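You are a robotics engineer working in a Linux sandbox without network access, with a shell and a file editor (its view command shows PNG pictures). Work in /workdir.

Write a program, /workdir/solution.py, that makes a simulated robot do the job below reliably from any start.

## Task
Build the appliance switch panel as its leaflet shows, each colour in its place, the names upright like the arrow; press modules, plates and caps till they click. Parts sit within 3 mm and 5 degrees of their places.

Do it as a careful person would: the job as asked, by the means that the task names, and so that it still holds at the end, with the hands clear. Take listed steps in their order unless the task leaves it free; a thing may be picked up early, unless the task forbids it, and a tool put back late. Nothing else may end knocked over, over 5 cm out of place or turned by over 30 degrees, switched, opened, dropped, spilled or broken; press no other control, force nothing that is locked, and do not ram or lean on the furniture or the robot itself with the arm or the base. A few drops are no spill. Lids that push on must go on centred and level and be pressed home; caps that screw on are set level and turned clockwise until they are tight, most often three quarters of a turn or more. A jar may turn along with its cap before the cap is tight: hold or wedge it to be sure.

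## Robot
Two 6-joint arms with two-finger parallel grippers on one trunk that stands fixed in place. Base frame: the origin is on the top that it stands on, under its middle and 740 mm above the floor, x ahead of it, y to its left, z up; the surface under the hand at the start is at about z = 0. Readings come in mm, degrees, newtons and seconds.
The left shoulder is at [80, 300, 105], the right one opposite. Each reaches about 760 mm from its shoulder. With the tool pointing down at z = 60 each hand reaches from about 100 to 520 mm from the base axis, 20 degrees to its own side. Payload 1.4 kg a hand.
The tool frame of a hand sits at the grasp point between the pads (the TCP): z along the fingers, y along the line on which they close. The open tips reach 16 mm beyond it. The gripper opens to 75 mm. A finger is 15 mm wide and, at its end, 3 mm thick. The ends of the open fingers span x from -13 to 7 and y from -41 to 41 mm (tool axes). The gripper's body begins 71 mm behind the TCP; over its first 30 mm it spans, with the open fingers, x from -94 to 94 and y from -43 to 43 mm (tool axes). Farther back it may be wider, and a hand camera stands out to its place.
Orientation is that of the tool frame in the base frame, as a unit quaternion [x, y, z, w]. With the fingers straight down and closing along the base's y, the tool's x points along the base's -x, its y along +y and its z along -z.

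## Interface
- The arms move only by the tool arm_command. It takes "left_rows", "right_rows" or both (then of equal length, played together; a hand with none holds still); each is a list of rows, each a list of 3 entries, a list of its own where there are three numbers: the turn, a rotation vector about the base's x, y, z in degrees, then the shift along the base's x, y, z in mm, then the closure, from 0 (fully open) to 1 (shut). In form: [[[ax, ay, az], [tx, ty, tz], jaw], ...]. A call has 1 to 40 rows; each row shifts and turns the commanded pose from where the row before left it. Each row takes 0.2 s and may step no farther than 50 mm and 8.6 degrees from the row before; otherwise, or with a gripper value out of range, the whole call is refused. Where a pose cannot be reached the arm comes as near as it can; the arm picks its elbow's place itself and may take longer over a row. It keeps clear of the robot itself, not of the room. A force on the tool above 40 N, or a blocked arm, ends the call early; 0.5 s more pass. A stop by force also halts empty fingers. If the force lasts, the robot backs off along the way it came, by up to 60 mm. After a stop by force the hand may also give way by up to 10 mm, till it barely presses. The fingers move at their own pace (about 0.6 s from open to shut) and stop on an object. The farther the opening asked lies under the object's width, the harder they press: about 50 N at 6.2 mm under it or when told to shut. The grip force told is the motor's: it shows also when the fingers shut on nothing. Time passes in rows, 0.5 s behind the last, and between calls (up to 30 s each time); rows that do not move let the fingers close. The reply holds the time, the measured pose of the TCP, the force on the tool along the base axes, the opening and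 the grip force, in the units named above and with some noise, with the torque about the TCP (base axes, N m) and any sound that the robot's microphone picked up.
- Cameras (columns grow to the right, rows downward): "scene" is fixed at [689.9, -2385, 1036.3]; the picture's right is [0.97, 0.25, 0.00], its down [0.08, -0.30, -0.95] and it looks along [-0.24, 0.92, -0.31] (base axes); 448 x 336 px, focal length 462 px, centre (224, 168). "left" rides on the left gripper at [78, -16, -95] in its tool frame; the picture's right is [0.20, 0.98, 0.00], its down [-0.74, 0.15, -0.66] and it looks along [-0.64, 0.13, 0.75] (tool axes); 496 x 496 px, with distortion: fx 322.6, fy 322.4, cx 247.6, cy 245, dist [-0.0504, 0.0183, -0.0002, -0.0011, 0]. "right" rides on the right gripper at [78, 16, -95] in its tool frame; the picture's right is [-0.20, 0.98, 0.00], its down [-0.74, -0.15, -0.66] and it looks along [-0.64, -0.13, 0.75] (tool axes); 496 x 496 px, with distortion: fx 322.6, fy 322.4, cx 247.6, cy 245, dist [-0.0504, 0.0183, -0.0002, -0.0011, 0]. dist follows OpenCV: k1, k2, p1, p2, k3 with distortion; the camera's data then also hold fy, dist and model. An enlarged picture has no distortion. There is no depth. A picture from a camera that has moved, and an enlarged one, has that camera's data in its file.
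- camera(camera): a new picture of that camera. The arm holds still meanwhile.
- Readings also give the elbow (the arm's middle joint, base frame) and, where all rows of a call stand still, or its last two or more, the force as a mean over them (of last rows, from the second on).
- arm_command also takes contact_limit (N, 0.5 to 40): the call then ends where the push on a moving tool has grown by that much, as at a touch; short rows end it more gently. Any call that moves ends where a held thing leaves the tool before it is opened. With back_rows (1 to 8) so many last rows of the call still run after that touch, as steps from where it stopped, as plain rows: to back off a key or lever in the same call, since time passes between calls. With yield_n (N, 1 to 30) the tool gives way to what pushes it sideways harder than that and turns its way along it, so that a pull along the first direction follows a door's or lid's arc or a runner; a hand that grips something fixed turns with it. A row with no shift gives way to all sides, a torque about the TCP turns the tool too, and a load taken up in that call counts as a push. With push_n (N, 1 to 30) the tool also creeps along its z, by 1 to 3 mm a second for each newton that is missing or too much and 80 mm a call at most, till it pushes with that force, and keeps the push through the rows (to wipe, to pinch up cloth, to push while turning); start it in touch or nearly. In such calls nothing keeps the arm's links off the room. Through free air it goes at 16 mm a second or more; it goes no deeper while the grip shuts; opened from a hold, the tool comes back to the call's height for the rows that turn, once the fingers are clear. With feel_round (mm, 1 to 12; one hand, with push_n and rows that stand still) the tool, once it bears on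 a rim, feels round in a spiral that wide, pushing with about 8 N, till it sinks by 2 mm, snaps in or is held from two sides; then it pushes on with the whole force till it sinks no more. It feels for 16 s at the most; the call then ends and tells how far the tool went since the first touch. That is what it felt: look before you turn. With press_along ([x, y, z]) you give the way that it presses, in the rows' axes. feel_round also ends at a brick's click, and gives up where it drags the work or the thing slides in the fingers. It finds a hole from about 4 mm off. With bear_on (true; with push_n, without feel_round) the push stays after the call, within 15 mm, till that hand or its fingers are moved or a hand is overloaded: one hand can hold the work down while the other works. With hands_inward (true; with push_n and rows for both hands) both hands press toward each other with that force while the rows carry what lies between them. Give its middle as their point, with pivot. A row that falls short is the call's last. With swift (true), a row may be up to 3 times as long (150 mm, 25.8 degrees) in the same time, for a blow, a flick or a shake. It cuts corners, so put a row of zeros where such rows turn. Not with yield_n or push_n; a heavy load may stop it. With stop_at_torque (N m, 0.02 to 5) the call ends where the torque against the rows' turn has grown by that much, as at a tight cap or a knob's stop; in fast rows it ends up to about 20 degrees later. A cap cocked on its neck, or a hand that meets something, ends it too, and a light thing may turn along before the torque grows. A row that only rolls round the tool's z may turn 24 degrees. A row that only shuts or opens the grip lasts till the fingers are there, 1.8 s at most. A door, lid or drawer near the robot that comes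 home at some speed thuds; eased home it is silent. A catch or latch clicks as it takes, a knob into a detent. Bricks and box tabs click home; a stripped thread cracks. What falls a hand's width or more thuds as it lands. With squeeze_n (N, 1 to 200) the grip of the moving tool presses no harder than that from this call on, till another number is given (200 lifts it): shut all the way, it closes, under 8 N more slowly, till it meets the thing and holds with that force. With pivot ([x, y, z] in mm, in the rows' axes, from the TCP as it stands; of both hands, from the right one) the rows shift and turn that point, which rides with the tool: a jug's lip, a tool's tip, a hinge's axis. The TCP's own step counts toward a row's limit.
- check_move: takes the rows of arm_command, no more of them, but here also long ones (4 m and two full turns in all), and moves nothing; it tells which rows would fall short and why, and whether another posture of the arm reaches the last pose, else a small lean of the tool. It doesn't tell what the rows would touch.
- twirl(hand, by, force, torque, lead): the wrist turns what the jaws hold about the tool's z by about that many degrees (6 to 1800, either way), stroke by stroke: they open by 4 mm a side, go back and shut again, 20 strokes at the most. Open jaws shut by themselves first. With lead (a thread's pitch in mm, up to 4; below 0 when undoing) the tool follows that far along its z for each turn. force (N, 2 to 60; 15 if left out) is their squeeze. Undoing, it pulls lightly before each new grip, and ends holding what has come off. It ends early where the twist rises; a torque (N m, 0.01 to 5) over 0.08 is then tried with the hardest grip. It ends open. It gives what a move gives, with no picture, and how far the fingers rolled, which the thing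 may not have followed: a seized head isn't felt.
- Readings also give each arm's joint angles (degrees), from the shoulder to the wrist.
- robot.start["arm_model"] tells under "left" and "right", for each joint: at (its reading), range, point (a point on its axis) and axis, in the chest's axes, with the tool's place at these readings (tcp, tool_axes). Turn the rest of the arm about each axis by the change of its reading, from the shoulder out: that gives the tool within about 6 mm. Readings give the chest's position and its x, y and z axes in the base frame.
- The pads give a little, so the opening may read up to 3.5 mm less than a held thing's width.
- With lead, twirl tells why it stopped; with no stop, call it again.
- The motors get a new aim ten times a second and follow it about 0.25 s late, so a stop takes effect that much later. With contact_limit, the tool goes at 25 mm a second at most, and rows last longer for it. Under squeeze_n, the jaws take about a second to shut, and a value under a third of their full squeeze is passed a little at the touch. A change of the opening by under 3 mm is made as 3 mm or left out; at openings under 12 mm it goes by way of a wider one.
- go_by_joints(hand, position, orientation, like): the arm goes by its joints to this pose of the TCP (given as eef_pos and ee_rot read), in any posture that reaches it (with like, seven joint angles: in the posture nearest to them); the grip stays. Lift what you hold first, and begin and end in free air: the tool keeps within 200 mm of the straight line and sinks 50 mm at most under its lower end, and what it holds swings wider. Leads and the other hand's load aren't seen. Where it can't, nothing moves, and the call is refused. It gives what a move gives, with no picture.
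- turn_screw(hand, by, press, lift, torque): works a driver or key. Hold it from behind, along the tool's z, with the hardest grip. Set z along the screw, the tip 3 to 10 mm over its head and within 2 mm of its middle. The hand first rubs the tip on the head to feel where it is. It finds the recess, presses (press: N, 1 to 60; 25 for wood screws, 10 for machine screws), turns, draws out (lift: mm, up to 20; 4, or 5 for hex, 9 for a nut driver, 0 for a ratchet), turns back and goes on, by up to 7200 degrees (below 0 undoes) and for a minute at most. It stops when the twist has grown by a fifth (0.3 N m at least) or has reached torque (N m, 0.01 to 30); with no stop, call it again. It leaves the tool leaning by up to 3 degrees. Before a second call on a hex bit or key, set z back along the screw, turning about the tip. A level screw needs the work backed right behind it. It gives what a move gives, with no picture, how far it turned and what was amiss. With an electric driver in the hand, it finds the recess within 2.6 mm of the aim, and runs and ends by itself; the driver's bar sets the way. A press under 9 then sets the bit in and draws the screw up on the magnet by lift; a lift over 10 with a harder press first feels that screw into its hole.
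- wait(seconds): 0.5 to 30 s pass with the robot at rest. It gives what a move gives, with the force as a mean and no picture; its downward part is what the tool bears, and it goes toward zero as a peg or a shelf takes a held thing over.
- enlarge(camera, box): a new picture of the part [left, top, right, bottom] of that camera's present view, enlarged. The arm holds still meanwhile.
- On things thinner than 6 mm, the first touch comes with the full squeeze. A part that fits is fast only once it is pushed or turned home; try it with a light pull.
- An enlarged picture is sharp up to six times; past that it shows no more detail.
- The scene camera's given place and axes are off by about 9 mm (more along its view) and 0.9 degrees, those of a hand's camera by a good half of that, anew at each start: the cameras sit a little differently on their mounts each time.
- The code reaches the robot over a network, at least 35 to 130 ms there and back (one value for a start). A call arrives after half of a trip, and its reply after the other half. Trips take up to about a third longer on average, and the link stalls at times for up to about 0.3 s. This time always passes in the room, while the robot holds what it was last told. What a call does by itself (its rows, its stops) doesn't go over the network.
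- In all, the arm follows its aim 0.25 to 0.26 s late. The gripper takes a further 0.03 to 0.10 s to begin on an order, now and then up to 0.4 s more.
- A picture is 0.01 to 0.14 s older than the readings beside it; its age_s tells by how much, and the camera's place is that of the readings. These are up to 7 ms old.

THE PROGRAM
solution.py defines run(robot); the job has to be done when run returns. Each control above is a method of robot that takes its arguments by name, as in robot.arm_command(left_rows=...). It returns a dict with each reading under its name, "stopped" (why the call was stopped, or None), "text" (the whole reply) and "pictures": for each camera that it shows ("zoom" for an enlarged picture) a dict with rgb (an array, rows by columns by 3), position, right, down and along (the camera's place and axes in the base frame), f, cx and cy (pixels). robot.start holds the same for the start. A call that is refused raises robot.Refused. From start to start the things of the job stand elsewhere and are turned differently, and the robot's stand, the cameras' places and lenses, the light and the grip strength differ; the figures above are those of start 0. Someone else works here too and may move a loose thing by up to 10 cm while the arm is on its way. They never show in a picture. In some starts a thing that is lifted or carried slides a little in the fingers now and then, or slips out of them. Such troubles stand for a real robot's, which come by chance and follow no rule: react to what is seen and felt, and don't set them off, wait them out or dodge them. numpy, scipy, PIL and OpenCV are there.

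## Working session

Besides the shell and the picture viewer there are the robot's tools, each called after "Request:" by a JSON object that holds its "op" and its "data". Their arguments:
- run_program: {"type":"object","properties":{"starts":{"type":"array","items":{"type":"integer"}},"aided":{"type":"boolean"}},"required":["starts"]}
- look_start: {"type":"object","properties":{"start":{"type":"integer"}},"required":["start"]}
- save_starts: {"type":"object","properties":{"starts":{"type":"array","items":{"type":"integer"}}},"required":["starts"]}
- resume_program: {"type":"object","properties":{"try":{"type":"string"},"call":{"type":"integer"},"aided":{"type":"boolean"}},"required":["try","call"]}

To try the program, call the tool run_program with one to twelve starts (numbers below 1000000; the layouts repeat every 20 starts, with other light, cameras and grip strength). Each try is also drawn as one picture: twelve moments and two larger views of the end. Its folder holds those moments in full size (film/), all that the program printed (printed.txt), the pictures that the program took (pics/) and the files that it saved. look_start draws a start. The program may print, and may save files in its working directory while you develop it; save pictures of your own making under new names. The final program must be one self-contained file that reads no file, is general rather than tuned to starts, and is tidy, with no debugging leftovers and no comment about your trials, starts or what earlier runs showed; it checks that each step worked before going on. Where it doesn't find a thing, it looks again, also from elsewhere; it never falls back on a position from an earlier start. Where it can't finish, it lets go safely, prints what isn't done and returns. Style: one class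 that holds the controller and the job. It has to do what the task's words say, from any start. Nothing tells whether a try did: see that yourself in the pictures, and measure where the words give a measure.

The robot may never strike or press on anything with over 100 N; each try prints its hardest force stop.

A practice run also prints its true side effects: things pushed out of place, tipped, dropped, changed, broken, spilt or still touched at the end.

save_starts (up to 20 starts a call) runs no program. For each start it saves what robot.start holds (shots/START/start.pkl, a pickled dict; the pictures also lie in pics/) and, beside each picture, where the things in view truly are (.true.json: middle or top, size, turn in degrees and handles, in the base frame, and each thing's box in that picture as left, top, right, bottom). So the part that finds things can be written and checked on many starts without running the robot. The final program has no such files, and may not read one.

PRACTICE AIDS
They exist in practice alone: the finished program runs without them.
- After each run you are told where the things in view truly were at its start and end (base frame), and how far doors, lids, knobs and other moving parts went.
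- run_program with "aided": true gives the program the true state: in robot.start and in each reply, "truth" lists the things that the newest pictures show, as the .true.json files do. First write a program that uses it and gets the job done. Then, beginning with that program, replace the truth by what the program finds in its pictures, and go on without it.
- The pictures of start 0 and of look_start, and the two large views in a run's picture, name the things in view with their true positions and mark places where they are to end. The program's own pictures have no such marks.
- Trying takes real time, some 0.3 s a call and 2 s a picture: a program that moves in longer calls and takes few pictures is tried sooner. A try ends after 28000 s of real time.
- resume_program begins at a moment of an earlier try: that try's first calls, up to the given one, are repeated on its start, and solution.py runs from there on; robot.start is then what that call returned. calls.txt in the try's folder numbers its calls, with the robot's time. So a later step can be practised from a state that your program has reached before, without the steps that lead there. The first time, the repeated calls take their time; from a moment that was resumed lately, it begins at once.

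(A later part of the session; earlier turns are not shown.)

```bash
cd /workdir && cat dev/t2.py dev/t3.py dev/t5.py dev/off.py dev/ov.py dev/g8.py; ls runs; cat runs/015*/printed.txt | head -150
```

```text
def run(robot):
    if 'arm_model' in robot.start:
        b=Dev(robot);b.nominal()
        print(b.calibrate_mount(b.view))
        for P in ((0,0,30),(250,0,20),(-250,-20,20)):
            b.travel(b.lookout(P,280));print(b.look(),b.view.share);b.overlay('look')
    else: b=Dev.restore(robot,RESUME)
    jobs=[('frame',None,0,y,66) for y in (40,-40)]+[('switch',c,WINDOWS[k],40,51) for k,c in list(enumerate(('red','yellow','green','blue')))[::-1]]
    jobs+=[('holder',None,x,-40,51) for x in WINDOWS[::-1]]+[('plate',None,0,y,73) for y in (40,-40)]+[('fuse','black',42,-40,72),('cap',None,42,-40,89)]
    for kind,c,x,y,z in jobs[sum(t.placed for t in b.things):]:
        print(kind.upper(),c,b.nc)
        t=[t for t in b.things if t.kind==kind and t.colour==c and not t.placed][0];b.goal=shift(x,y,z)
        for k in range(3):
            t0=time.time();plan=b.choose_grasp(t,b.goal);print('  plan',to_twist(inverse(pointing_down(0,0))@plan.grasp),plan.width,plan.spare,time.time()-t0)
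            if b.take(t,plan): break
            assert not b.held
            b.overlay('lost');b.travel(b.lookout(t.pose[:3,3],260));b.look(t);found=[]
            for place,_ in scan(b.view,t.shape,[shift(z=t.pose[2,3])@spin('z',a) for a in range(-90,90,5)],t.pose[:2,3],120,8):
                if all(np.linalg.norm(place[:3,3]-o.pose[:3,3])>12 for o in b.things if o is not t):
                    t.pose=place;found.append(b.fit_thing(t,(3,3,.02,.02,.02,5),4))
            b.note('search',[(to_twist(p).round(),round(s,2)) for p,s in found]);t.pose=max(found,key=lambda f:f[1])[0]
        b.travel(plan.place@inverse(b.grip));b.look();b.refit_held();b.overlay('arrived')
        for k in range(3):
            if b.enter(plan.place): break
        else:
            if kind not in('cap',): assert 0
        b.press_home(plan.place);b.let_go(plan.width);t.pose=plan.place;b.look(t)
        p,s=b.fit_thing(t,(2,2,2,2,2,2),10);b.note('final loose',gap(b.goal,p),s);b.note('final',b.refit(t),gap(b.goal,t.pose));t.placed=True;b.overlay('final');b.dump('placed')
def run(robot):
    b=Dev(robot);ok=b.calibrate_mount(b.view);V=[]
    def keep(tag,v=None):
        v=v or b.view;V.append(dict(tag=tag,rgb=v.rgb,camera=v.camera,focal=v.focal,centre=v.centre,mount=b.mount,opening=b.opening,joints=b.joints,read=v.read,reply={k:x for k,x in b.reply.items() if k!='pictures'}))
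    b.straight(shift(z=50)@b.tool,25.)
    for a in (-50,0,50):
        b.travel(b.lookout(b.joint_points[0]*(1,1,0)+carry(spin('z',a),(300,0,30)),320));b.take_view();keep('sweep')
    b.nominal();out=[ok]
    for P in ((0,-20,30),(-250,-60,20),(-240,60,20),(190,0,20),(300,0,20)):
        b.travel(b.lookout(P,290));out.append((b.look(),round(b.view.share,2)));keep('survey')
        if P[1]==60:
            for t in b.things:
                if t.kind=='fuse' and t.pose[1,3] in(27,99): keep('fuse',b.close_up(t))
        if P[0]>0:
            for t in b.things:
                if t.kind=='switch' and abs(t.pose[0,3]-P[0])<60: keep('switch',b.close_up(t))
    b.travel(shift(0,-20,190)@pointing_down(90,30));out.append((b.look(),round(b.view.share,2)));keep('leaf')
    for box in ([0,0,260,260],[236,0,496,260]):
        v=make_view(robot.enlarge(camera='right',box=box)['pictures']['zoom']);v.camera=b.view.camera;keep('leafzoom',v)
    pickle.dump(V,open('views.pkl','wb'));print(out)
def run(robot):
    b=Dev.restore(robot,'019_start14/state_0719_cap.pkl',719);b.look()
    h=[t for t in b.things if t.kind=='holder' and t.pose[0,3]>30][0];f=[t for t in b.things if t.kind=='fuse' and t.placed][0]
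    f.pose=shift(*h.pose[:2,3],72.5);t=b.held
    print(b.refit(f,3),to_twist(f.pose));b.refit_held()
    place=shift(*f.pose[:2,3],89)@spin('z',heading(t.pose));b.goal=place
    ok=b.enter(place);print('entered',ok)
    v=b.zoom(carry(t.pose,(0,0,8)),45,'sunk')
    if ok:
        b.press_home(place)
        v=b.zoom(carry(t.pose,(0,0,8)),45,'down')
        b.let_go(15);b.look(t);v=b.zoom((42,-40,95),45,'free')
        p,s=b.fit_thing(t,(2,2,2,1,1,1),5,v);print(to_twist(p),s);t.pose=p
import sys,pickle,glob,types
sys.path.insert(0,'/workdir')
exec(''.join(open('/workdir/dev/'+f).read() for f in ('p1_model.py','p2_arm.py','p3_see.py','p4_find.py','p5_job.py','debug.py')))
def builder(st):
    r=types.SimpleNamespace(start=pickle.load(open(f'/workdir/shots/{st%20}/start.pkl','rb')))
    b=Dev(r);b.nominal();return b
def view_of(d,bal=1.):
    v=make_view(dict(rgb=d['rgb'],f=d['focal'][0],fy=d['focal'][1],cx=d['centre'][0]+.5,cy=d['centre'][1]+.5,right=d['read'][:3,0],down=d['read'][:3,1],along=d['read'][:3,2],position=d['read'][:3,3]),bal)
    v.camera=d['camera'];return v
import json
def load(f,bal=1.):
    d=json.load(open(f[:-3]+'json'));d['rgb']=cv2.imread(f)[...,::-1].copy();return make_view(d,bal)
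import sys,glob,cv2,numpy as np
run=sorted(glob.glob(f'/workdir/runs/{sys.argv[1]}*'))[0]
fs=[sorted(glob.glob(f'{run}/o{int(n):04d}*'))[0] for n in sys.argv[2].split(',')]
cols=int(sys.argv[3]) if len(sys.argv)>3 else 3
S=int(sys.argv[4]) if len(sys.argv)>4 else 600
ims=[]
for f in fs:
    im=cv2.imread(f)
    if len(sys.argv)>5:
        a=[int(x) for x in sys.argv[5].split(',')];im=im[a[1]:a[3],a[0]:a[2]]
    im=cv2.resize(im,(S,S*im.shape[0]//im.shape[1]),interpolation=cv2.INTER_AREA);cv2.putText(im,f.split('/')[-1][1:-4],(5,20),0,.7,(0,255,255),2);ims.append(im)
while len(ims)%cols: ims.append(ims[0]*0)
cv2.imwrite('/tmp/m.png',np.vstack([np.hstack(ims[i:i+cols]) for i in range(0,len(ims),cols)]))
from off import *
import time
b=builder(13);b.things=b.things[:2];b.verbose=True
b.calibrate_mount(load('../runs/021_start113/pics/000_right.png'))
V=pickle.load(open('../runs/021_start113/views.pkl','rb'));b.close_up=lambda t:b.view
for k,c in ((8,(190,0)),(11,(300,0)),(5,(-240,60)),(4,(-250,-60))):
    d=V[k];b.mount=d['mount'];b.view=view_of(d,b.balance);t=time.time();b.sight(list(KINDS),c,(12,20));print('---',k,round(time.time()-t,1),b.missing(KINDS))
002_start1
003_start14
004_start14
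005_start5
006_start5
007_start0
008_start2
009_start14
010_start14
011_start14
012_start21
012_start26
012_start32
013_start14
014_start14
015_start14
016_start14
017_start14
018_start14
019_start14
020_start14
021_start101
021_start107
021_start113
021_start118
021_start123
021_start136
True
True 0.820812236598665
True 0.770981753968236
True 0.7849068145585992
FRAME None 6
  plan [ -0.    0.  -17.2   0.    0.    0. ] 52.0 16 0.38696980476379395
      align True 0 [ 0.85  1.97 -0.86  0.41  0.06 -0.24] 0.78
      align True 2 [-0.13  0.28 -0.16  0.77  0.29  0.03] 0.79
   18 closed 51.1 33.5 [ 0.03 -0.02  0.   -0.03 -0.2  -0.03] 0.78
   20 held [-0.13  0.12  0.31 -0.12  0.16 -0.06] 0.82 0.78 51.1
   23 held [ 0.06 -0.01  0.07  0.12  0.13 -0.03] 0.72 0.78 51.1
   25 held [-0.07  0.06  0.31  0.02  0.23 -0.1 ] 0.73 0.78 51.1
      align True 2 [ 0.43  0.49  0.76  0.41 -0.15  0.04] 0.84
      align True 2 [ 0.33  0.42  0.68  0.42 -0.18  0.05] 0.84
   35 held [ 0.09 -0.02 -0.07 -0.85  0.12 -0.08] 0.75 0.78 51.1
   37 sunk off goal [-0.36 -0.17  1.02 -0.77  0.63 -0.02] fit [-0.68 -0.03  1.5  -0.85  0.58 -0.12] 0.7 F None 51.1
   42 final loose [-0.82  0.26  0.98 -0.37  0.41 -0.26] 0.71
   42 final True [-0.15 -0.05 -0.   -0.    0.   -0.3 ]
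FRAME None 42
  plan [ -0.    0.  -17.2   0.    0.    0. ] 52.0 16 0.41040992736816406
      align True 0 [-1.48  1.59 -2.35 -0.03  0.29  0.09] 0.78
      align True 1 [-0.46  0.24  0.51  0.61  0.31  0.09] 0.83
   53 closed 51.1 38.9 [ 0.    0.05 -0.04  0.18 -0.26 -0.06] 0.75
   55 held [-0.13  0.09  0.22 -0.46  0.15 -0.13] 0.83 0.75 51.1
   58 held [ 0.11  0.03  0.07 -0.02  0.24 -0.14] 0.78 0.75 51.1
   60 held [ 0.07 -0.02 -0.03 -0.38  0.14 -0.13] 0.76 0.75 51.1
      align True 1 [-0.55  0.4   0.09  0.17 -0.02 -0.05] 0.8
      align True 2 [-0.04 -0.18  0.04 -0.01 -0.14 -0.02] 0.8
   68 held [ 0.07 -0.02 -0.07 -0.66  0.01 -0.14] 0.75 0.75 51.1
   70 sunk off goal [-0.33 -0.13  1.69 -0.49  0.84  0.06] fit [-0.15 -0.13  1.5  -0.74  0.72 -0.1 ] 0.78 F None 51.1
   75 final loose [-0.59 -0.04  1.04 -0.12  0.13 -0.07] 0.78
   75 final True [-0.03 -0.12  0.   -0.   -0.   -0.06]
SWITCH blue 75
  plan [  1.39   0.   -40.36   0.    -5.     0.  ] 42.0 16 0.46465063095092773
      align True 1 [-0.73 -0.19 -1.73 -0.29  0.1  -0.09] 0.73
      align True 1 [-0.02 -0.05 -0.81 -0.01 -0.59  0.02] 0.74
   88 closed 41.0 44.2 [ 0.22  0.16  0.   -0.37  0.07 -0.31] 0.76
   90 held [ 0.1  -0.03 -0.27  0.08  0.22 -0.05] 0.79 0.76 41.0
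   93 held [-0.1   0.02 -0.04  0.09  0.3  -0.09] 0.8 0.76 41.0
   95 held [-0.31 -0.    0.11 -0.03  0.46 -0.23] 0.81 0.76 41.0
      align True 2 [ 0.07  0.12  1.78  0.64 -0.5   0.17] 0.78
      align True 1 [-0.04  0.22  1.19  0.65 -0.47  0.  ] 0.78
   103 held [-0.36  0.    0.13 -0.04  0.53 -0.2 ] 0.8 0.76 41.0
   105 sunk off goal [-0.34 -0.38 17.86 -1.23  1.14 -0.02] fit [-0.77 -0.37 17.9  -1.24  1.88 -0.19] 0.8 F None 41.0
   107 down off goal [ 0.32  0.13 13.73  0.24 -0.38  0.01] fit [-0.04  0.12 13.74  0.19  0.27 -0.25] 0.79 F None 41.0
   109 press 6 off goal [ 0.33  0.15 13.75  0.26 -0.36  0.01] fit [-0.06  0.11 13.74  0.18  0.36 -0.27] 0.8 F [-2.17, 0.14, 3.71] 41.0
   111 press 10 off goal [ 0.38 -0.08  8.01 -0.43  0.15 -0.01] fit [-0.2  -0.1   8.03 -0.57  1.13 -0.15] 0.82 F [-1.24, 0.26, 5.35] 41.0
   113 press 14 off goal [ 0.31 -0.22  5.98 -0.63  0.37  0.02] fit [-0.1  -0.29  5.99 -0.8   1.08 -0.28] 0.81 F [-0.85, 0.17, 10.65] 41.0
   115 press 18 off goal [ 0.33 -0.27  2.83 -0.7   0.42  0.01] fit [ 0.13 -0.37  2.79 -0.86  0.81 -0.32] 0.75 F [0.43, -0.13, 15.44] 41.0
   !! 116 147.8 None ['heard: snap']
   117 press 22 off goal [ 0.13 -0.25  0.1  -1.05  0.78 -0.02] fit [-0.08 -0.3   0.25 -1.21  1.06 -0.27] 0.81 F [-0.74, 0.21, 18.21] 41.0
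   119 press 22 off goal [ 0.08 -0.29 -0.   -1.17  0.89 -0.02] fit [-0.08 -0.35  0.18 -1.38  1.03 -0.28] 0.81 F [-3.55, -0.01, 19.87] 41.0
   124 final loose [-0.66 -0.11  0.91 -1.09  1.47  0.03] 0.82
   124 final True [ 0.71  0.26  0.   -0.    0.    0.53]
SWITCH green 124
  plan [  8.     0.   -40.76   0.   -30.     0.  ] 42.0 16 0.5093479156494141
      align True 2 [-0.61 -0.3  -3.53  0.4  -0.08  0.13] 0.78
      align True 2 [ 0.78  0.21  0.51  0.66 -0.7   0.61] 0.76
   141 closed 41.0 45.4 [ 0.01 -0.48 -0.03 -0.47  0.24 -0.95] 0.67
   143 held [-0.17  0.17 -0.17  0.25  0.68  0.48] 0.75 0.67 41.0
   146 held [-0.04 -0.19 -0.2  -0.32  0.51 -0.41] 0.69 0.67 41.0
   148 held [ 0.31  0.08 -0.27  0.27  0.3   0.32] 0.66 0.67 41.0
      align True 2 [ 1.1   0.45  1.74  0.24 -0.54 -0.01] 0.77
      align True 3 [-0.24 -0.22 -0.34  0.11 -0.24  0.03] 0.77
   160 held [ 0.11 -0.03 -0.   -0.12 -0.07 -0.59] 0.68 0.67 41.0
   162 sunk off goal [-0.05 -0.25 16.6  -1.04  0.82 -0.08] fit [-0.3   0.05 16.49 -0.94  1.37  0.31] 0.67 F None 41.0
   164 down off goal [ 0.55  0.09 13.52  0.59 -0.28 -0.09] fit [ 0.31  0.36 13.65  0.54 -0.32  0.29] 0.71 F None 41.0
   166 press 6 off goal [ 0.44  0.13 13.56  0.62 -0.27 -0.07] fit [ 0.2   0.42 13.61  0.61 -0.11  0.39] 0.7 F [-0.09, 0.08, 4.78] 41.0
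   168 press 10 off goal [ 0.48 -0.21 10.07  0.38 -0.11 -0.08] fit [-0.54  0.03 10.02  0.28  1.15  0.18] 0.71 F [1.18, -0.52, 6.85] 41.0
   170 press 14 off goal [ 0.49 -0.38  6.51  0.12  0.05 -0.14] fit [ 0.63 -0.22  6.46 -0.07  0.04 -0.17] 0.71 F [0.7, 0.11, 10.36] 41.0
   172 press 18 off goal [ 0.3  -0.43  2.78 -0.1   0.18 -0.12] fit [ 0.47 -0.02  2.72  0.19  0.14  0.29] 0.68 F [0.76, 0.45, 15.34] 41.0
   !! 173 214.2 None ['heard: snap']
   174 press 22 off goal [ 0.27 -0.52 -0.41 -0.33  0.37 -0.18] fit [ 0.08 -0.27 -0.44 -0.18  0.74  0.04] 0.7 F [0.62, -0.39, 18.28] 41.0
   176 press 22 off goal [ 0.29 -0.52 -0.46 -0.3   0.39 -0.25] fit [ 0.3  -0.3  -0.55 -0.25  0.68 -0.1 ] 0.69 F [0.09, -0.7, 20.11] 41.0
   181 final loose [-0.14 -0.29 -0.1  -0.48  0.27  0.05] 0.78
   181 final True [-0.11 -0.05 -0.   -0.    0.    0.21]
SWITCH yellow 181
  plan [ -0.    0.  -39.9   0.    0.    0. ] 42.0 16 0.6879990100860596
      align True 1 [-0.25  0.54 -1.36 -0.54 -0.33  0.08] 0.81
      align True 3 [ 0.65  0.23 -0.17 -0.56 -0.2   0.11] 0.82
   198 closed 41.0 44.0 [-0.03 -0.16  0.01 -0.46  0.13 -0.16] 0.77
   200 held [-0.02 -0.2  -0.02 -0.32  0.14 -0.26] 0.78 0.77 41.0
   203 held [-0.09 -0.31  0.03 -0.52  0.16 -0.46] 0.78 0.77 41.0
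   205 held [-0.41 -0.08  0.37 -0.24  0.41 -0.29] 0.76 0.77 41.0
      align True 2 [ 1.19 -0.15  0.63 -0.06  0.01 -0.24] 0.81
      align True 2 [ 0.04  0.15 -0.13  0.17  0.36  0.41] 0.78
   215 held [-0.38 -0.1   0.3  -0.24  0.41 -0.27] 0.76 0.77 41.0
   217 sunk off goal [ 0.09 -0.11 15.52 -1.    0.39 -0.42] fit [-0.43 -0.15 15.79 -1.2   1.06 -0.59] 0.76 F None 41.0
   219 down off goal [ 0.09 -0.07 13.46  0.25 -0.4  -0.09] fit [-0.44 -0.06 13.68  0.18  0.37 -0.18] 0.76 F None 41.0
   221 press 6 off goal [ 0.09 -0.06 13.43  0.24 -0.42 -0.09] fit [-0.43 -0.07 13.68  0.13  0.29 -0.2 ] 0.74 F [-2.22, 0.44, 3.67] 41.0
   223 press 10 off goal [ 0.09 -0.04 13.2   0.17 -0.41 -0.1 ] fit [-0.46 -0.04 13.44  0.07  0.34 -0.19] 0.76 F [-0.6, 0.31, 7.38] 41.0
   225 press 14 off goal [ 0.06 -0.36  6.68 -0.55  0.16 -0.05] fit [-0.57 -0.35  6.93 -0.65  1.04 -0.17] 0.74 F [0.02, 0.44, 9.2] 41.0
   227 press 18 off goal [ 0.04 -0.46  3.28 -0.65  0.3  -0.04] fit [-0.58 -0.43  3.65 -0.77  1.05 -0.13] 0.73 F [-0.11, 0.77, 14.53] 41.0
   !! 228 275.9 None ['heard: snap']
   229 press 22 off goal [-0.   -0.61 -0.02 -0.93  0.54 -0.02] fit [-0.39 -0.59  0.33 -1.01  0.97 -0.24] 0.76 F [0.07, 0.63, 18.85] 41.0
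   231 press 22 off goal [-0.01 -0.61 -0.08 -0.94  0.54 -0.03] fit [-0.5  -0.57  0.29 -1.    1.13 -0.26] 0.77 F [-0.93, 0.35, 20.34] 41.0
   236 final loose [ 0.26 -0.53  0.73 -1.08 -0.93  0.12] 0.78
   236 final True [ 0.32 -0.1   0.   -0.    0.    0.19]
SWITCH red 236
  plan [  4.14   0.   -40.91   0.   -15.     0.  ] 42.0 16 0.7227325439453125
      align True 4 [-0.13  1.    0.13 -0.07  0.15  0.04] 0.79
      align True 2 [ 0.15  0.01  0.19 -0.14 -0.77  0.07] 0.88
   257 closed 41.0 44.2 [ 0.05 -0.11  0.   -0.56  0.17 -0.41] 0.74
   259 held [ 0.42  0.01 -0.24  0.05 -0.17  0.13] 0.82 0.74 41.0
   262 held [ 0.02  0.1   0.07  0.02 -0.11  0.01] 0.78 0.74 41.0
   264 held [-0.11  0.09 -0.07 -0.08  0.26  0.2 ] 0.79 0.74 41.0
      align True 2 [ 0.3   0.98  0.81  0.29 -0.26  0.07] 0.78
      align True 1 [ 0.1   0.31  0.68  0.1  -0.23  0.46] 0.78
   272 held [-0.05  0.01 -0.11 -0.19  0.21  0.03] 0.77 0.74 41.0
   274 sunk off goal [-0.28 -0.59 15.74 -1.11  0.79 -0.45] fit [-0.25 -0.95 15.41 -1.85  1.26 -1.02] 0.79 F None 41.0
   276 down off goal [-0.31 -0.32 13.54  0.4  -0.07 -0.16] fit [-0.39 -0.36 13.31  0.19  0.37 -0.33] 0.78 F None 41.0
   278 press 6 off goal [-0.31 -0.3  13.51  0.39 -0.08 -0.16] fit [-0.45 -0.32 13.38  0.18  0.3  -0.31] 0.78 F [-0.7, -0.54, 5.15] 41.0
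   280 press 10 off goal [-0.32 -0.49 10.07  0.14  0.1  -0.13] fit [-0.43 -0.51  9.94 -0.12  0.46 -0.28] 0.77 F [0.19, -0.28, 6.9] 41.0
   282 press 14 off goal [-0.24 -0.62  6.79 -0.16  0.18 -0.11] fit [-0.36 -0.73  6.6  -0.47  0.66 -0.37] 0.78 F [0.82, -0.05, 10.78] 41.0
   284 press 18 off goal [-0.25 -0.68  3.38 -0.49  0.32 -0.12] fit [-0.41 -0.85  3.16 -0.92  0.9  -0.41] 0.76 F [0.51, 0.0, 14.63] 41.0
   !! 285 343.1 None ['heard: snap']
   286 press 22 off goal [-0.19 -0.87 -0.2  -0.83  0.41 -0.11] fit [-0.38 -0.96 -0.29 -1.25  0.85 -0.29] 0.78 F [-0.27, -0.23, 18.28] 41.0
   288 press 22 off goal [-0.21 -0.87 -0.25 -0.84  0.43 -0.1 ] fit [-0.37 -0.93 -0.32 -1.18  0.79 -0.22] 0.79 F [-0.18, -0.23, 20.76] 41.0
   293 final loose [-1.01 -0.57  0.71 -0.96  0.71  0.13] 0.82
   293 final True [-0.02 -0.22  0.   -0.    0.    0.55]
HOLDER None 293
  plan [ -0.    0.  -40.1   0.    0.    0. ] 42.0 16 0.7853496074676514
      align True 1 [-0.19 -0.5  -0.01 -0.12 -0.19  0.16] 0.78
      align True 4 [-0.05 -0.05 -0.4   0.82 -0.66 -0.12] 0.77
   312 closed 41.0 44.3 [-0.05  0.16  0.01 -0.31  0.2  -0.2 ] 0.71
   314 held [ 0.01 -0.11 -0.24 -0.01  0.94 -0.23] 0.78 0.71 41.0
   317 held [-0.13 -0.15 -0.12 -0.14  0.95 -0.2 ] 0.79 0.71 41.0
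   319 held [-0.17 -0.13 -0.1  -0.06  0.93 -0.17] 0.81 0.71 41.0
      align True 2 [ 0.5   1.26  0.46  0.35 -0.02 -0.05] 0.78
      align True 1 [0.08 0.26 0.6  0.37 0.12 0.89] 0.78
   327 held [-0.06 -0.35 -0.28 -0.31  1.05 -0.4 ] 0.79 0.71 41.0
   329 sunk off goal [-0.5  -0.67 16.92 -0.86  0.75 -0.93] fit [-1.   -0.63 16.88 -0.67  2.13 -1.19] 0.79 F None 41.0
   331 down off goal [-0.42 -0.62 12.69 -0.01 -0.33 -0.15] fit [-0.87 -0.54 12.63  0.25  1.04 -0.33] 0.79 F None 41.0
   333 press 6 off goal [-0.36 -0.6  12.56 -0.03 -0.36 -0.15] fit [-0.83 -0.53 12.49  0.19  1.07 -0.23] 0.79 F [1.22, -0.2, 5.54] 41.0
   335 press 10 off goal [-0.39 -0.69  8.64 -0.18 -0.19 -0.13] fit [-0.85 -0.69  8.6  -0.06  1.15 -0.28] 0.79 F [-0.14, -0.16, 6.09] 41.0
   337 press 14 off goal [-0.44 -0.75  6.97 -0.2  -0.13 -0.14] fit [-0.86 -0.76  6.92 -0.09  1.17 -0.36] 0.8 F [0.98, -0.27, 11.99] 41.0
   !! 338 402.4 None ['heard: snap']
   339 press 18 off goal [-0.48 -0.86  1.66 -0.43  0.14 -0.14] fit [-0.9  -0.9   1.67 -0.39  1.44 -0.44] 0.78 F [0.28, -0.22, 13.98] 41.0
   341 press 18 off goal [-0.43 -0.85  0.68 -0.48  0.19 -0.14] fit [-0.58 -0.88  0.62 -0.37  1.24 -0.34] 0.79 F [2.07, -0.6, 17.71] 41.0
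   346 final loose [-1.17 -0.8   1.5  -0.52  1.38  0.01] 0.82
   346 final True [ 0.52 -0.65  0.    0.    0.    0.23]
HOLDER None 346
  plan [ -0.     1.39 -48.26   3.93   3.93 -89.94] 20.6 16 1.5832037925720215
      align True 0 [-0.02  1.4  -0.49  0.78 -0.37  0.58] 0.78
      align True 1 [-0.5   0.05  0.64  1.07  0.13 -0.01] 0.78
   357 closed 19.9 44.5 [-0.01 -0.02 -0.    0.04  0.06 -0.13] 0.73
   359 held [-0.15  0.26 -0.69 -0.04  0.45  0.11] 0.71 0.73 19.9
   362 held [ 0.02  0.08 -0.45 -0.24  0.34 -0.46] 0.72 0.73 19.9
   364 held [-0.34  0.07  0.01  0.06  0.59  0.01] 0.75 0.73 19.9
      align True 1 [-0.26  0.94  1.   -0.12  0.23  0.1 ] 0.78
```

View /workdir/start0/pics/000_scene.png

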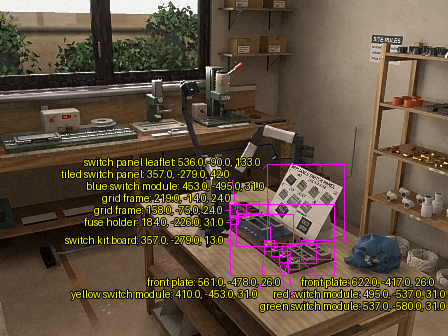

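```bash
cd /workdir && sed -n 150,300p runs/015*/printed.txt | cut -c1-190 | grep -v " held " ; echo ----; cat runs/019*/printed.txt | cut -c1-200 | head -60; echo ---; cat runs/020*/printed.txt | cut -c1-200; cat dev/t4.py
```

```text
      align True 1 [-0.26  0.94  1.   -0.12  0.23  0.1 ] 0.78
      align True 4 [-0.12  0.03  0.3  -0.6   0.45  0.34] 0.78
   378 sunk off goal [ 0.04 -0.8  18.18  0.1  -0.96 -0.91] fit [ 0.07 -0.68 17.52 -0.1  -0.56 -0.95] 0.73 F None 19.9
   380 down off goal [ 0.44 -0.79 14.53  0.08 -0.8  -0.05] fit [ 0.41 -0.73 13.86 -0.21 -0.27  0.02] 0.76 F None 19.9
   382 press 6 off goal [ 0.45 -0.78 14.46  0.09 -0.79 -0.05] fit [ 0.41 -0.74 13.82 -0.21 -0.31  0.05] 0.76 F [1.78, 0.21, 6.56] 19.9
   384 press 10 off goal [ 0.39 -0.29 10.02  0.11 -0.67 -0.07] fit [ 0.5  -0.2   9.34 -0.17 -0.59 -0.19] 0.78 F [-0.51, -0.2, 5.61] 19.9
   386 press 14 off goal [ 0.42 -0.34  7.57  0.03 -0.59 -0.07] fit [ 0.52 -0.23  6.84 -0.25 -0.43 -0.19] 0.78 F [0.84, -0.52, 11.45] 19.9
   388 press 18 off goal [ 0.36 -0.41  3.59 -0.07 -0.54 -0.07] fit [ 0.43 -0.2   2.73 -0.27 -0.27 -0.13] 0.79 F [0.17, -0.39, 14.86] 19.9
   !! 389 463.9 None ['heard: snap']
   390 press 22 off goal [ 0.35 -0.47  1.59 -0.1  -0.49 -0.08] fit [ 0.44 -0.27  0.86 -0.24 -0.22 -0.12] 0.79 F [-1.47, -0.06, 19.05] 19.9
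   392 press 22 off goal [ 0.32 -0.48  1.56 -0.1  -0.49 -0.09] fit [ 0.42 -0.26  0.79 -0.24 -0.25 -0.14] 0.79 F [-1.3, 0.12, 20.31] 19.9
   397 final loose [ 0.05  0.05  0.3  -0.03  0.48  0.49] 0.69
   397 final True [0.32 0.19 0.   0.   0.   0.38]
HOLDER None 397
  plan [ -0.    0.  -40.1   0.    0.    0. ] 42.0 16 0.592581033706665
      align True 1 [-0.11  1.84  0.39  1.03  0.25 -0.1 ] 0.78
      align True 1 [-0.44  0.03  0.18  1.    0.31 -0.19] 0.76
   410 closed 41.0 44.2 [ 0.09  0.08  0.01 -0.27 -0.29 -0.  ] 0.69
      align True 1 [ 0.26  0.42 -0.43 -0.06  0.03  0.22] 0.76
      align True 1 [ 0.18  0.2  -0.43 -0.08  0.06  0.48] 0.76
   425 sunk off goal [-0.17 -0.46 16.15 -0.72  0.92 -0.53] fit [-0.73 -0.41 16.1  -0.52  2.54 -1.03] 0.75 F None 41.0
   427 down off goal [-0.15 -0.42 14.34  0.28 -0.39 -0.5 ] fit [-0.62 -0.4  14.22  0.44  1.19 -0.94] 0.75 F None 41.0
   429 press 6 off goal [-0.13 -0.41 14.32  0.27 -0.43 -0.51] fit [-0.66 -0.39 14.2   0.42  1.21 -0.92] 0.75 F [-1.38, 0.58, 4.47] 41.0
   431 press 10 off goal [-0.15 -0.47 10.54  0.   -0.05 -0.51] fit [-0.71 -0.47 10.29  0.06  1.8  -0.81] 0.77 F [-0.41, 0.49, 5.25] 41.0
   433 press 14 off goal [-0.15 -0.46  7.55 -0.27  0.21 -0.51] fit [-0.67 -0.48  7.29 -0.17  2.01 -0.72] 0.76 F [-0.34, 0.24, 9.79] 41.0
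   435 press 18 off goal [-0.12 -0.51  3.87 -0.45  0.29 -0.56] fit [-0.43 -0.5   3.68 -0.26  1.77 -1.01] 0.75 F [0.22, 0.18, 14.18] 41.0
   !! 436 522.0 None ['heard: snap']
   437 press 22 off goal [-0.16 -0.63  0.74 -0.62  0.43 -0.51] fit [-0.27 -0.76  0.38 -0.58  1.87 -0.69] 0.76 F [-1.0, 0.25, 17.24] 41.0
   439 press 22 off goal [-0.16 -0.63  0.71 -0.62  0.45 -0.51] fit [-0.3  -0.73  0.39 -0.55  1.88 -0.57] 0.76 F [-1.38, 0.14, 19.45] 41.0
   444 final loose [-0.75 -0.4   1.23 -0.37  1.26 -0.15] 0.73
   444 final True [ 0.38 -0.35  0.    0.   -0.    0.1 ]
HOLDER None 444
  plan [ -0.   -0.  -47.8  -0.    0.  -90. ] 20.6 16 0.5342104434967041
      align True 1 [ 0.02  1.27 -0.43  0.58  0.26  0.27] 0.86
      align True 1 [-0.1  -0.23 -0.4   0.74  0.75  0.59] 0.82
   457 closed 19.9 44.7 [ 0.05 -0.31  0.01 -0.3  -0.   -0.47] 0.69
      align True 1 [-0.56  0.08 -1.24 -0.14  0.14 -0.14] 0.77
      align True 1 [ 0.   -0.04  0.36 -0.16  0.08  0.28] 0.77
   472 sunk off goal [ 0.15 -0.63 16.42 -1.1   0.62 -0.26] fit [-0.07 -0.45 16.34 -0.91  1.04 -0.05] 0.7 F None 19.9
   474 down off goal [ 0.15 -0.6  11.57  0.39 -0.33 -0.25] fit [-0.1  -0.46 11.52  0.51  0.16 -0.13] 0.74 F None 19.9
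   476 press 6 off goal [ 0.14 -0.61 11.54  0.38 -0.33 -0.25] fit [-0.07 -0.43 11.53  0.6   0.08 -0.19] 0.74 F [-0.07, 0.01, 4.55] 19.9
   478 press 10 off goal [ 0.12 -0.6   8.54  0.23 -0.24 -0.25] fit [-0.09 -0.43  8.45  0.36  0.16 -0.08] 0.76 F [-0.11, -0.24, 5.39] 19.9
   480 press 14 off goal [ 0.15 -0.6   7.01  0.19 -0.21 -0.25] fit [-0.08 -0.38  6.84  0.33  0.25 -0.11] 0.77 F [0.65, 0.13, 11.18] 19.9
   482 press 18 off goal [ 0.11 -0.63  1.8   0.09 -0.12 -0.26] fit [-0.08 -0.38  1.7   0.34  0.28  0.01] 0.76 F [0.46, -0.07, 13.31] 19.9
   484 press 22 off goal [-0.06 -0.65  0.59  0.03 -0.05 -0.3 ] fit [-0.17 -0.27  0.43  0.32  0.28  0.1 ] 0.76 F [1.88, 0.66, 20.65] 19.9
   486 press 26 off goal [-0.06 -0.78  0.39  0.02 -0.06 -0.31] fit [-0.17 -0.29  0.25  0.51  0.25  0.15] 0.77 F [1.38, 0.03, 25.24] 19.9
   488 press 30 off goal [-0.06 -0.88  0.25  0.01 -0.05 -0.33] fit [-0.16 -0.3   0.24  0.71  0.21  0.14] 0.77 F [0.53, 0.11, 27.47] 19.9
   490 press 34 off goal [-0.06 -0.88  0.24  0.02 -0.06 -0.33] fit [-0.18 -0.28  0.26  0.78  0.25  0.13] 0.78 F [0.29, 0.16, 33.0] 19.9
   495 final loose [-0.33 -0.25  0.15  0.69  0.59  0.24] 0.77
   495 final True [-0.04 -0.52  0.    0.    0.    0.13]
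PLATE None 495
  plan [  6.76   0.   -20.04   0.   -25.     0.  ] 52.0 16 0.7101767063140869
      align True 2 [-0.21  0.33 -2.61 -0.06  0.46 -0.05] 0.85
      align True 3 [ 0.82  0.53 -0.31  0.08 -0.01 -0.42] 0.78
   514 closed 51.1 44.1 [ 0.14 -0.59  0.06 -0.42 -0.31 -0.  ] 0.82
      align True 2 [ 0.15  0.94  1.03  0.26 -0.31 -0.15] 0.74
      align True 1 [ 0.05  0.38  0.01  0.11 -0.4   0.07] 0.69
   531 sunk off goal [ 0.49 -0.19  2.02 -0.96  0.64  0.  ] fit [-0.02 -0.02  2.46 -1.36  0.82  0.08] 0.83 F None 51.1
   533 press 6 off goal [ 0.57 -0.39  1.72 -1.01  0.6   0.01] fit [ 0.06 -0.2   2.16 -1.41  0.69  0.09] 0.83 F [1.35, 0.46, 4.81] 51.1
   535 press 10 off goal [ 0.54 -0.12  1.35 -0.84  0.62 -0.22] fit [ 0.16  0.05  1.77 -1.13  0.28 -0.08] 0.84 F [0.23, -0.04, 8.18] 51.1
   537 press 14 off goal [ 0.47 -0.15  0.93 -0.83  0.66 -0.34] fit [ 0.19  0.    1.34 -1.09  0.   -0.2 ] 0.83 F [0.03, -0.55, 11.44] 51.1
   539 press 18 off goal [ 0.47 -0.25  0.68 -0.81  0.63 -0.4 ] fit [ 0.2  -0.08  1.14 -1.06 -0.06 -0.25] 0.83 F [0.26, -0.73, 16.87] 51.1
   !! 540 642.4 None ['heard: snap']
   541 press 22 off goal [ 0.18 -0.08 -0.15 -0.7   0.71 -0.4 ] fit [-0.    0.09  0.26 -1.07 -0.04 -0.23] 0.82 F [-0.02, -0.48, 20.18] 51.1
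   543 press 22 off goal [ 0.14 -0.09 -0.16 -0.67  0.73 -0.4 ] fit [-0.04  0.08  0.27 -1.07 -0.05 -0.22] 0.82 F [0.25, -0.61, 21.06] 51.1
   548 final loose [ 0.36  0.25  0.77 -0.15  0.24 -0.5 ] 0.86
   548 final True [ 1.12  0.25  0.   -0.   -0.   -0.54]
PLATE None 548
  plan [  9.18   0.   -19.55   0.   -35.     0.  ] 52.0 16 0.6764369010925293
      align True 1 [ 1.5   1.23 -1.91 -0.07 -0.02  0.01] 0.73
      align True 3 [ 1.19  0.97 -0.1   0.04  0.22 -0.25] 0.74
   565 closed 51.1 44.7 [-0.26 -1.64  0.13 -1.56  0.29 -0.31] 0.62
      align True 5 [ 0.6   1.49 -0.43  0.44 -0.43 -0.06] 0.65
      align True 6 [ 0.25 -0.31 -0.18 -0.22 -0.59 -0.07] 0.64
   598 sunk off goal [-0.24 -0.5   2.39 -0.87  1.41  0.06] fit [ 0.17 -0.11  2.81 -0.53  0.93  0.66] 0.73 F None 51.1
   600 press 6 off goal [-0.28 -0.62  2.23 -0.89  1.41  0.03] fit [ 0.11 -0.21  2.65 -0.54  0.92  0.63] 0.73 F [1.7, 1.17, 4.51] 51.1
   602 press 10 off goal [-0.31 -0.66  1.49 -0.87  1.43  0.08] fit [ 0.07 -0.26  1.86 -0.57  0.9   0.66] 0.66 F [1.27, 1.83, 7.35] 51.1
   604 press 14 off goal [-0.43 -0.65  0.87 -0.91  1.5   0.11] fit [ 0.15 -0.25  1.34 -0.59 -0.06  0.79] 0.75 F [1.81, 0.91, 12.43] 51.1
   606 press 18 off goal [-0.36 -0.65  0.73 -0.82  1.41  0.1 ] fit [ 0.22 -0.22  1.26 -0.46 -0.19  0.8 ] 0.73 F [1.54, 1.31, 17.09] 51.1
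   !! 607 714.5 None ['heard: snap']
   608 press 22 off goal [-0.28 -0.24 -0.15 -0.7   1.49  0.11] fit [ 0.32  0.13  0.35 -0.83 -0.16  0.75] 0.74 F [3.16, 1.86, 18.91] 51.1
   610 press 22 off goal [-0.32 -0.23 -0.18 -0.72  1.44  0.1 ] fit [ 0.28  0.15  0.36 -0.77 -0.2   0.74] 0.72 F [1.6, 0.59, 21.01] 51.1
   615 final loose [-0.45 -0.02  0.74 -0.39 -0.11  0.34] 0.81
   615 final True [ 0.06  0.05  0.   -0.   -0.    0.44]
FUSE black 615
  plan [ -0.  -0. -34.  -0.   0. -60.] 6.2 16 0.9556326866149902
      align True 1 [ 0.14  0.4   0.12 -0.02 -0.26  0.15] 0.83
      align True 1 [-0.07 -0.54 -0.61  0.14 -0.28  0.08] 0.83
   628 closed 5.1 24.9 [ 0.15 -0.2  -0.   -0.   -0.   -0.  ] 0.6
      align True 2 [ 1.46  1.36  0.98 -0.09 -0.01  0.22] 0.74
      align True 1 [-0.08  0.15  1.28 -1.18 -0.75 -6.22] 0.75
   645 sunk off goal [ 0.04 -0.43 15.81  0.98  0.96  6.2 ] fit [-0.08  0.67 16.34  0.48  0.88  6.2 ] 0.71 F None 5.1
      align True 1 [-0.5  -0.21 -1.26 -0.09 -0.15 -0.14] 0.75
      align True 4 [ 0.18  0.23  0.5  -0.75 -0.52 -3.24] 0.74
   661 sunk off goal [-0.18 -0.37 16.07  0.59  0.68  3.23] fit [-0.23  0.85 16.67  0.07  0.66  3.23] 0.73 F None 5.1
      align True 2 [-1.05 -0.24 -1.12  0.11  0.16  1.38] 0.75
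      align True 3 [-0.05 -0.22  0.13  0.06  0.25  2.47] 0.75
   677 sunk off goal [-0.06 -0.35 16.08 -0.33 -0.05 -2.48] fit [-0.12  0.79 16.54 -0.77 -0.07 -2.48] 0.72 F None 5.1
Traceback (most recent call last):
  File "solution.py", line 1084, in run
    if kind not in('cap',): assert 0
                                   ^
AssertionError
----
   638 refit fuse [0.01 0.13 0.   0.   0.   0.  ] 0.83
   641 refit fuse [ 0.13  0.03  0.    0.    0.   -0.  ] 0.88
      align True 1 [-0.24 -0.04 -0.01 -0.02 -0.22  0.02] 0.8
   646 refit fuse [-0.02 -0.04  0.    0.    0.   -0.  ] 0.88
      align True 1 [ 0.07 -0.17 -0.32  0.27 -0.32  0.42] 0.83
   651 closed 5.1 25.0 [-0.19  0.04  0.   -0.17 -0.08  0.  ] 0.77
   654 held [-0.06 -0.11 -0.   -0.3   0.02 -0.  ] 0.88 0.77 5.1
grip [  0.13   0.02  34.23 -89.27 156.04   0.43]
   658 held [-0.05  0.04 -0.    0.01  0.05  0.  ] 0.86 0.88 5.1
grip [  0.12   0.08  34.24 -89.29 156.07   0.37]
[ 42.52 -40.65  51.     0.     0.     0.23]
   658 refit holder [-0.41 -0.01  0.   -0.   -0.    0.63] 0.86
[ 42.11 -40.65  51.    -0.     0.     0.86]
   659 refit holder [ 0.04 -0.09  0.   -0.   -0.   -0.43] 0.84
True [ 42.15 -40.75  51.    -0.    -0.     0.43]
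   662 held [-0.03 -0.02  0.   -0.09  0.08  0.  ] 0.84 0.86 5.1
      align True 1 [ 0.67  0.81  1.19 -0.01  0.08 -0.3 ] 0.75
      align True 1 [ 0.07  0.14  0.75 -0.61 -0.34 -3.67] 0.75
   669 held [-0.05  0.02  0.    0.1   0.14  0.  ] 0.83 0.84 5.1
   671 sunk off goal [-0.27 -0.34 13.42  0.24  1.05  3.64] fit [-0.51 -0.22 13.41  0.1   1.14  3.65] 0.57 F None 5.1
entered True
   674 down off goal [-0.34 -0.39 12.64  0.12  1.16  3.64] fit [-0.71 -0.58 12.69 -0.55  1.44  3.65] 0.66 F None 5.1
   676 down off goal [-0.45 -0.46 10.05 -0.19  1.58  3.62] fit [-0.62 -0.37 10.01 -0.33  1.6   3.62] 0.62 F None 5.1
   678 down off goal [-0.43 -0.48  7.67 -0.47  1.92  3.61] fit [-0.58 -0.4   7.55 -0.62  1.93  3.61] 0.52 F None 5.1
   680 down off goal [-0.42 -0.51  5.22 -0.77  2.26  3.6 ] fit [-0.58 -0.44  5.12 -0.93  2.29  3.61] 0.65 F None 5.1
   682 down off goal [-0.42 -0.53  4.1  -0.93  2.41  3.6 ] fit [-0.6  -0.45  4.02 -1.1   2.45  3.61] 0.69 F None 5.1
   684 down off goal [-0.4  -0.57  2.61 -1.12  2.64  3.61] fit [-0.51 -0.49  2.48 -1.14  2.66  3.61] 0.71 F None 5.1
   686 down off goal [-0.41 -0.59  0.56 -1.35  2.94  3.6 ] fit [-0.56 -0.46  0.48 -1.39  2.99  3.6 ] 0.73 F None 5.1
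[ 41.51 -41.27  71.59  -1.78   2.03   3.63] 0.8444848531223449
   698 refit cap [ 0.08 -0.28  0.    0.   -0.   -0.01] 0.8
   701 refit cap [-0.21 -0.1   0.    0.   -0.   -0.  ] 0.73
      align True 1 [-0.84  0.4  -2.46 -0.74 -0.03  0.09] 0.88
   706 refit cap [ 0.1   0.18  0.    0.   -0.    0.  ] 0.78
      align True 2 [-0.31 -0.08 -0.67 -0.64 -0.01  0.4 ] 0.91
   713 closed 13.7 32.3 [ 0.18 -0.04  0.    0.27 -0.28  0.  ] 0.8
   716 held [ 0.21  0.04  0.04  0.17 -0.75 -0.  ] 0.79 0.8 13.7
True
   721 held [ 0.07 -0.13  0.02 -0.44 -0.35 -0.01] 0.73 0.79 13.7
---
   721 refit fuse [ 0.06 -0.2   0.   -0.    0.   -0.  ] 0.83
True [ 42.21 -40.94  72.5   -0.     0.    -0.  ]
   722 held [-0.55 -0.01 -0.1  -0.39  1.19 -0.  ] 0.74 0.73 13.7
   725 held [-0.19  0.02 -0.01  0.08  0.64 -0.  ] 0.8 0.74 13.7
      align True 1 [ 0.53  0.3   0.37 -0.15 -0.07  2.21] 0.75
      align True 3 [ 0.06 -0.07 -0.54 -0.18 -0.03  2.23] 0.74
   736 held [ 0.    0.01 -0.01  0.03  0.03  0.  ] 0.77 0.8 13.7
   738 sunk off goal [ 0.42  0.77  3.41 -0.29  0.87 -2.22] fit [ 1.34  1.14  2.28  0.01  0.92 -2.22] 0.69 F None 13.7
entered True
   741 press 6 off goal [ 0.38  0.67  1.61 -0.49  1.15 -2.24] fit [ 1.28  1.03  0.52 -0.23  1.07 -2.24] 0.69 F [-1.43, 0.63, 2.73] 13.7
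   743 press 10 off goal [ 0.43  0.66  1.51 -0.52  1.15 -2.26] fit [ 1.37  1.04  0.36 -0.14  1.2  -2.26] 0.68 F [-2.4, 0.97, 7.16] 13.7
   745 press 14 off goal [ 0.52  0.57  1.43 -0.53  1.17 -2.27] fit [ 1.41  0.93  0.34 -0.09  0.99 -2.27] 0.71 F [0.6, 0.78, 12.21] 13.7
   747 press 18 off goal [ 0.48  0.49  1.37 -0.52  1.2  -2.28] fit [ 1.41  0.87  0.25 -0.27  1.08 -2.28] 0.7 F [-0.34, 0.44, 15.28] 13.7
   !! 748 arm_command 831.6 None ['heard: snap']
   749 press 22 off goal [ 0.22  0.82  0.34 -0.49  1.33 -2.29] fit [ 1.11  1.2  -0.71 -0.1   1.26 -2.29] 0.69 F [-0.23, 0.67, 19.33] 13.7
   751 press 22 off goal [ 0.19  0.82  0.27 -0.51  1.34 -2.29] fit [ 1.19  1.21 -0.79 -0.27  1.33 -2.29] 0.67 F [-0.56, 0.71, 19.07] 13.7
[ 42.37 -40.13  89.37  -0.33   0.76  -1.92] 0.8562231777463264
def run(robot):
    b=Dev.restore(robot,'013_start14/state_0181_placed.pkl')
    def grasp(z,yaw,pitch): return shift(z=z)@pointing_down(yaw,pitch)@shift(z=-16)
    print(robot.start.keys())
    for x in (-160,-220,-280,-340):
      for yaw,pitch in ((90,0),(90,-8),(0,0),(0,10),(180,0)):
        T=shift(x,-85,12)@grasp(26,yaw,pitch);q=b.posture(T)
        if q is None: print(x,yaw,pitch,'no');continue
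        st=gap(b.aim,b.forward(q));r=robot.check_move(right_rows=[[st[3:].tolist(),st[:3].tolist(),0.]]);print(x,yaw,pitch,q,list(r.keys()),r['text'])
    t=[t for t in b.things if t.colour=='green'][0];b.goal=t.pose.copy()
    T=t.pose@grasp(FLANGE_LOW+3,0,10)
    b.look();b.straight(T)
    b.align(lambda s:(b.tool,T) if b.look(settled=s) else None,(1,.7,.6,2,2,1))
    b.set_opening(0,squeeze_n=40);b.look();b.held=t;b.grip=inverse(b.tool)@t.pose;b.state('closed')
    b.press(t.pose[:3,3]+(0,0,26),(-3,-5,-7,-10,-13));b.overlay('pulled')
    f=[t for t in b.things if t.kind=='frame'][1];print(gap(f.pose,b.fit_thing(f,(3,3,3,3,3,3),10)[0]))
```

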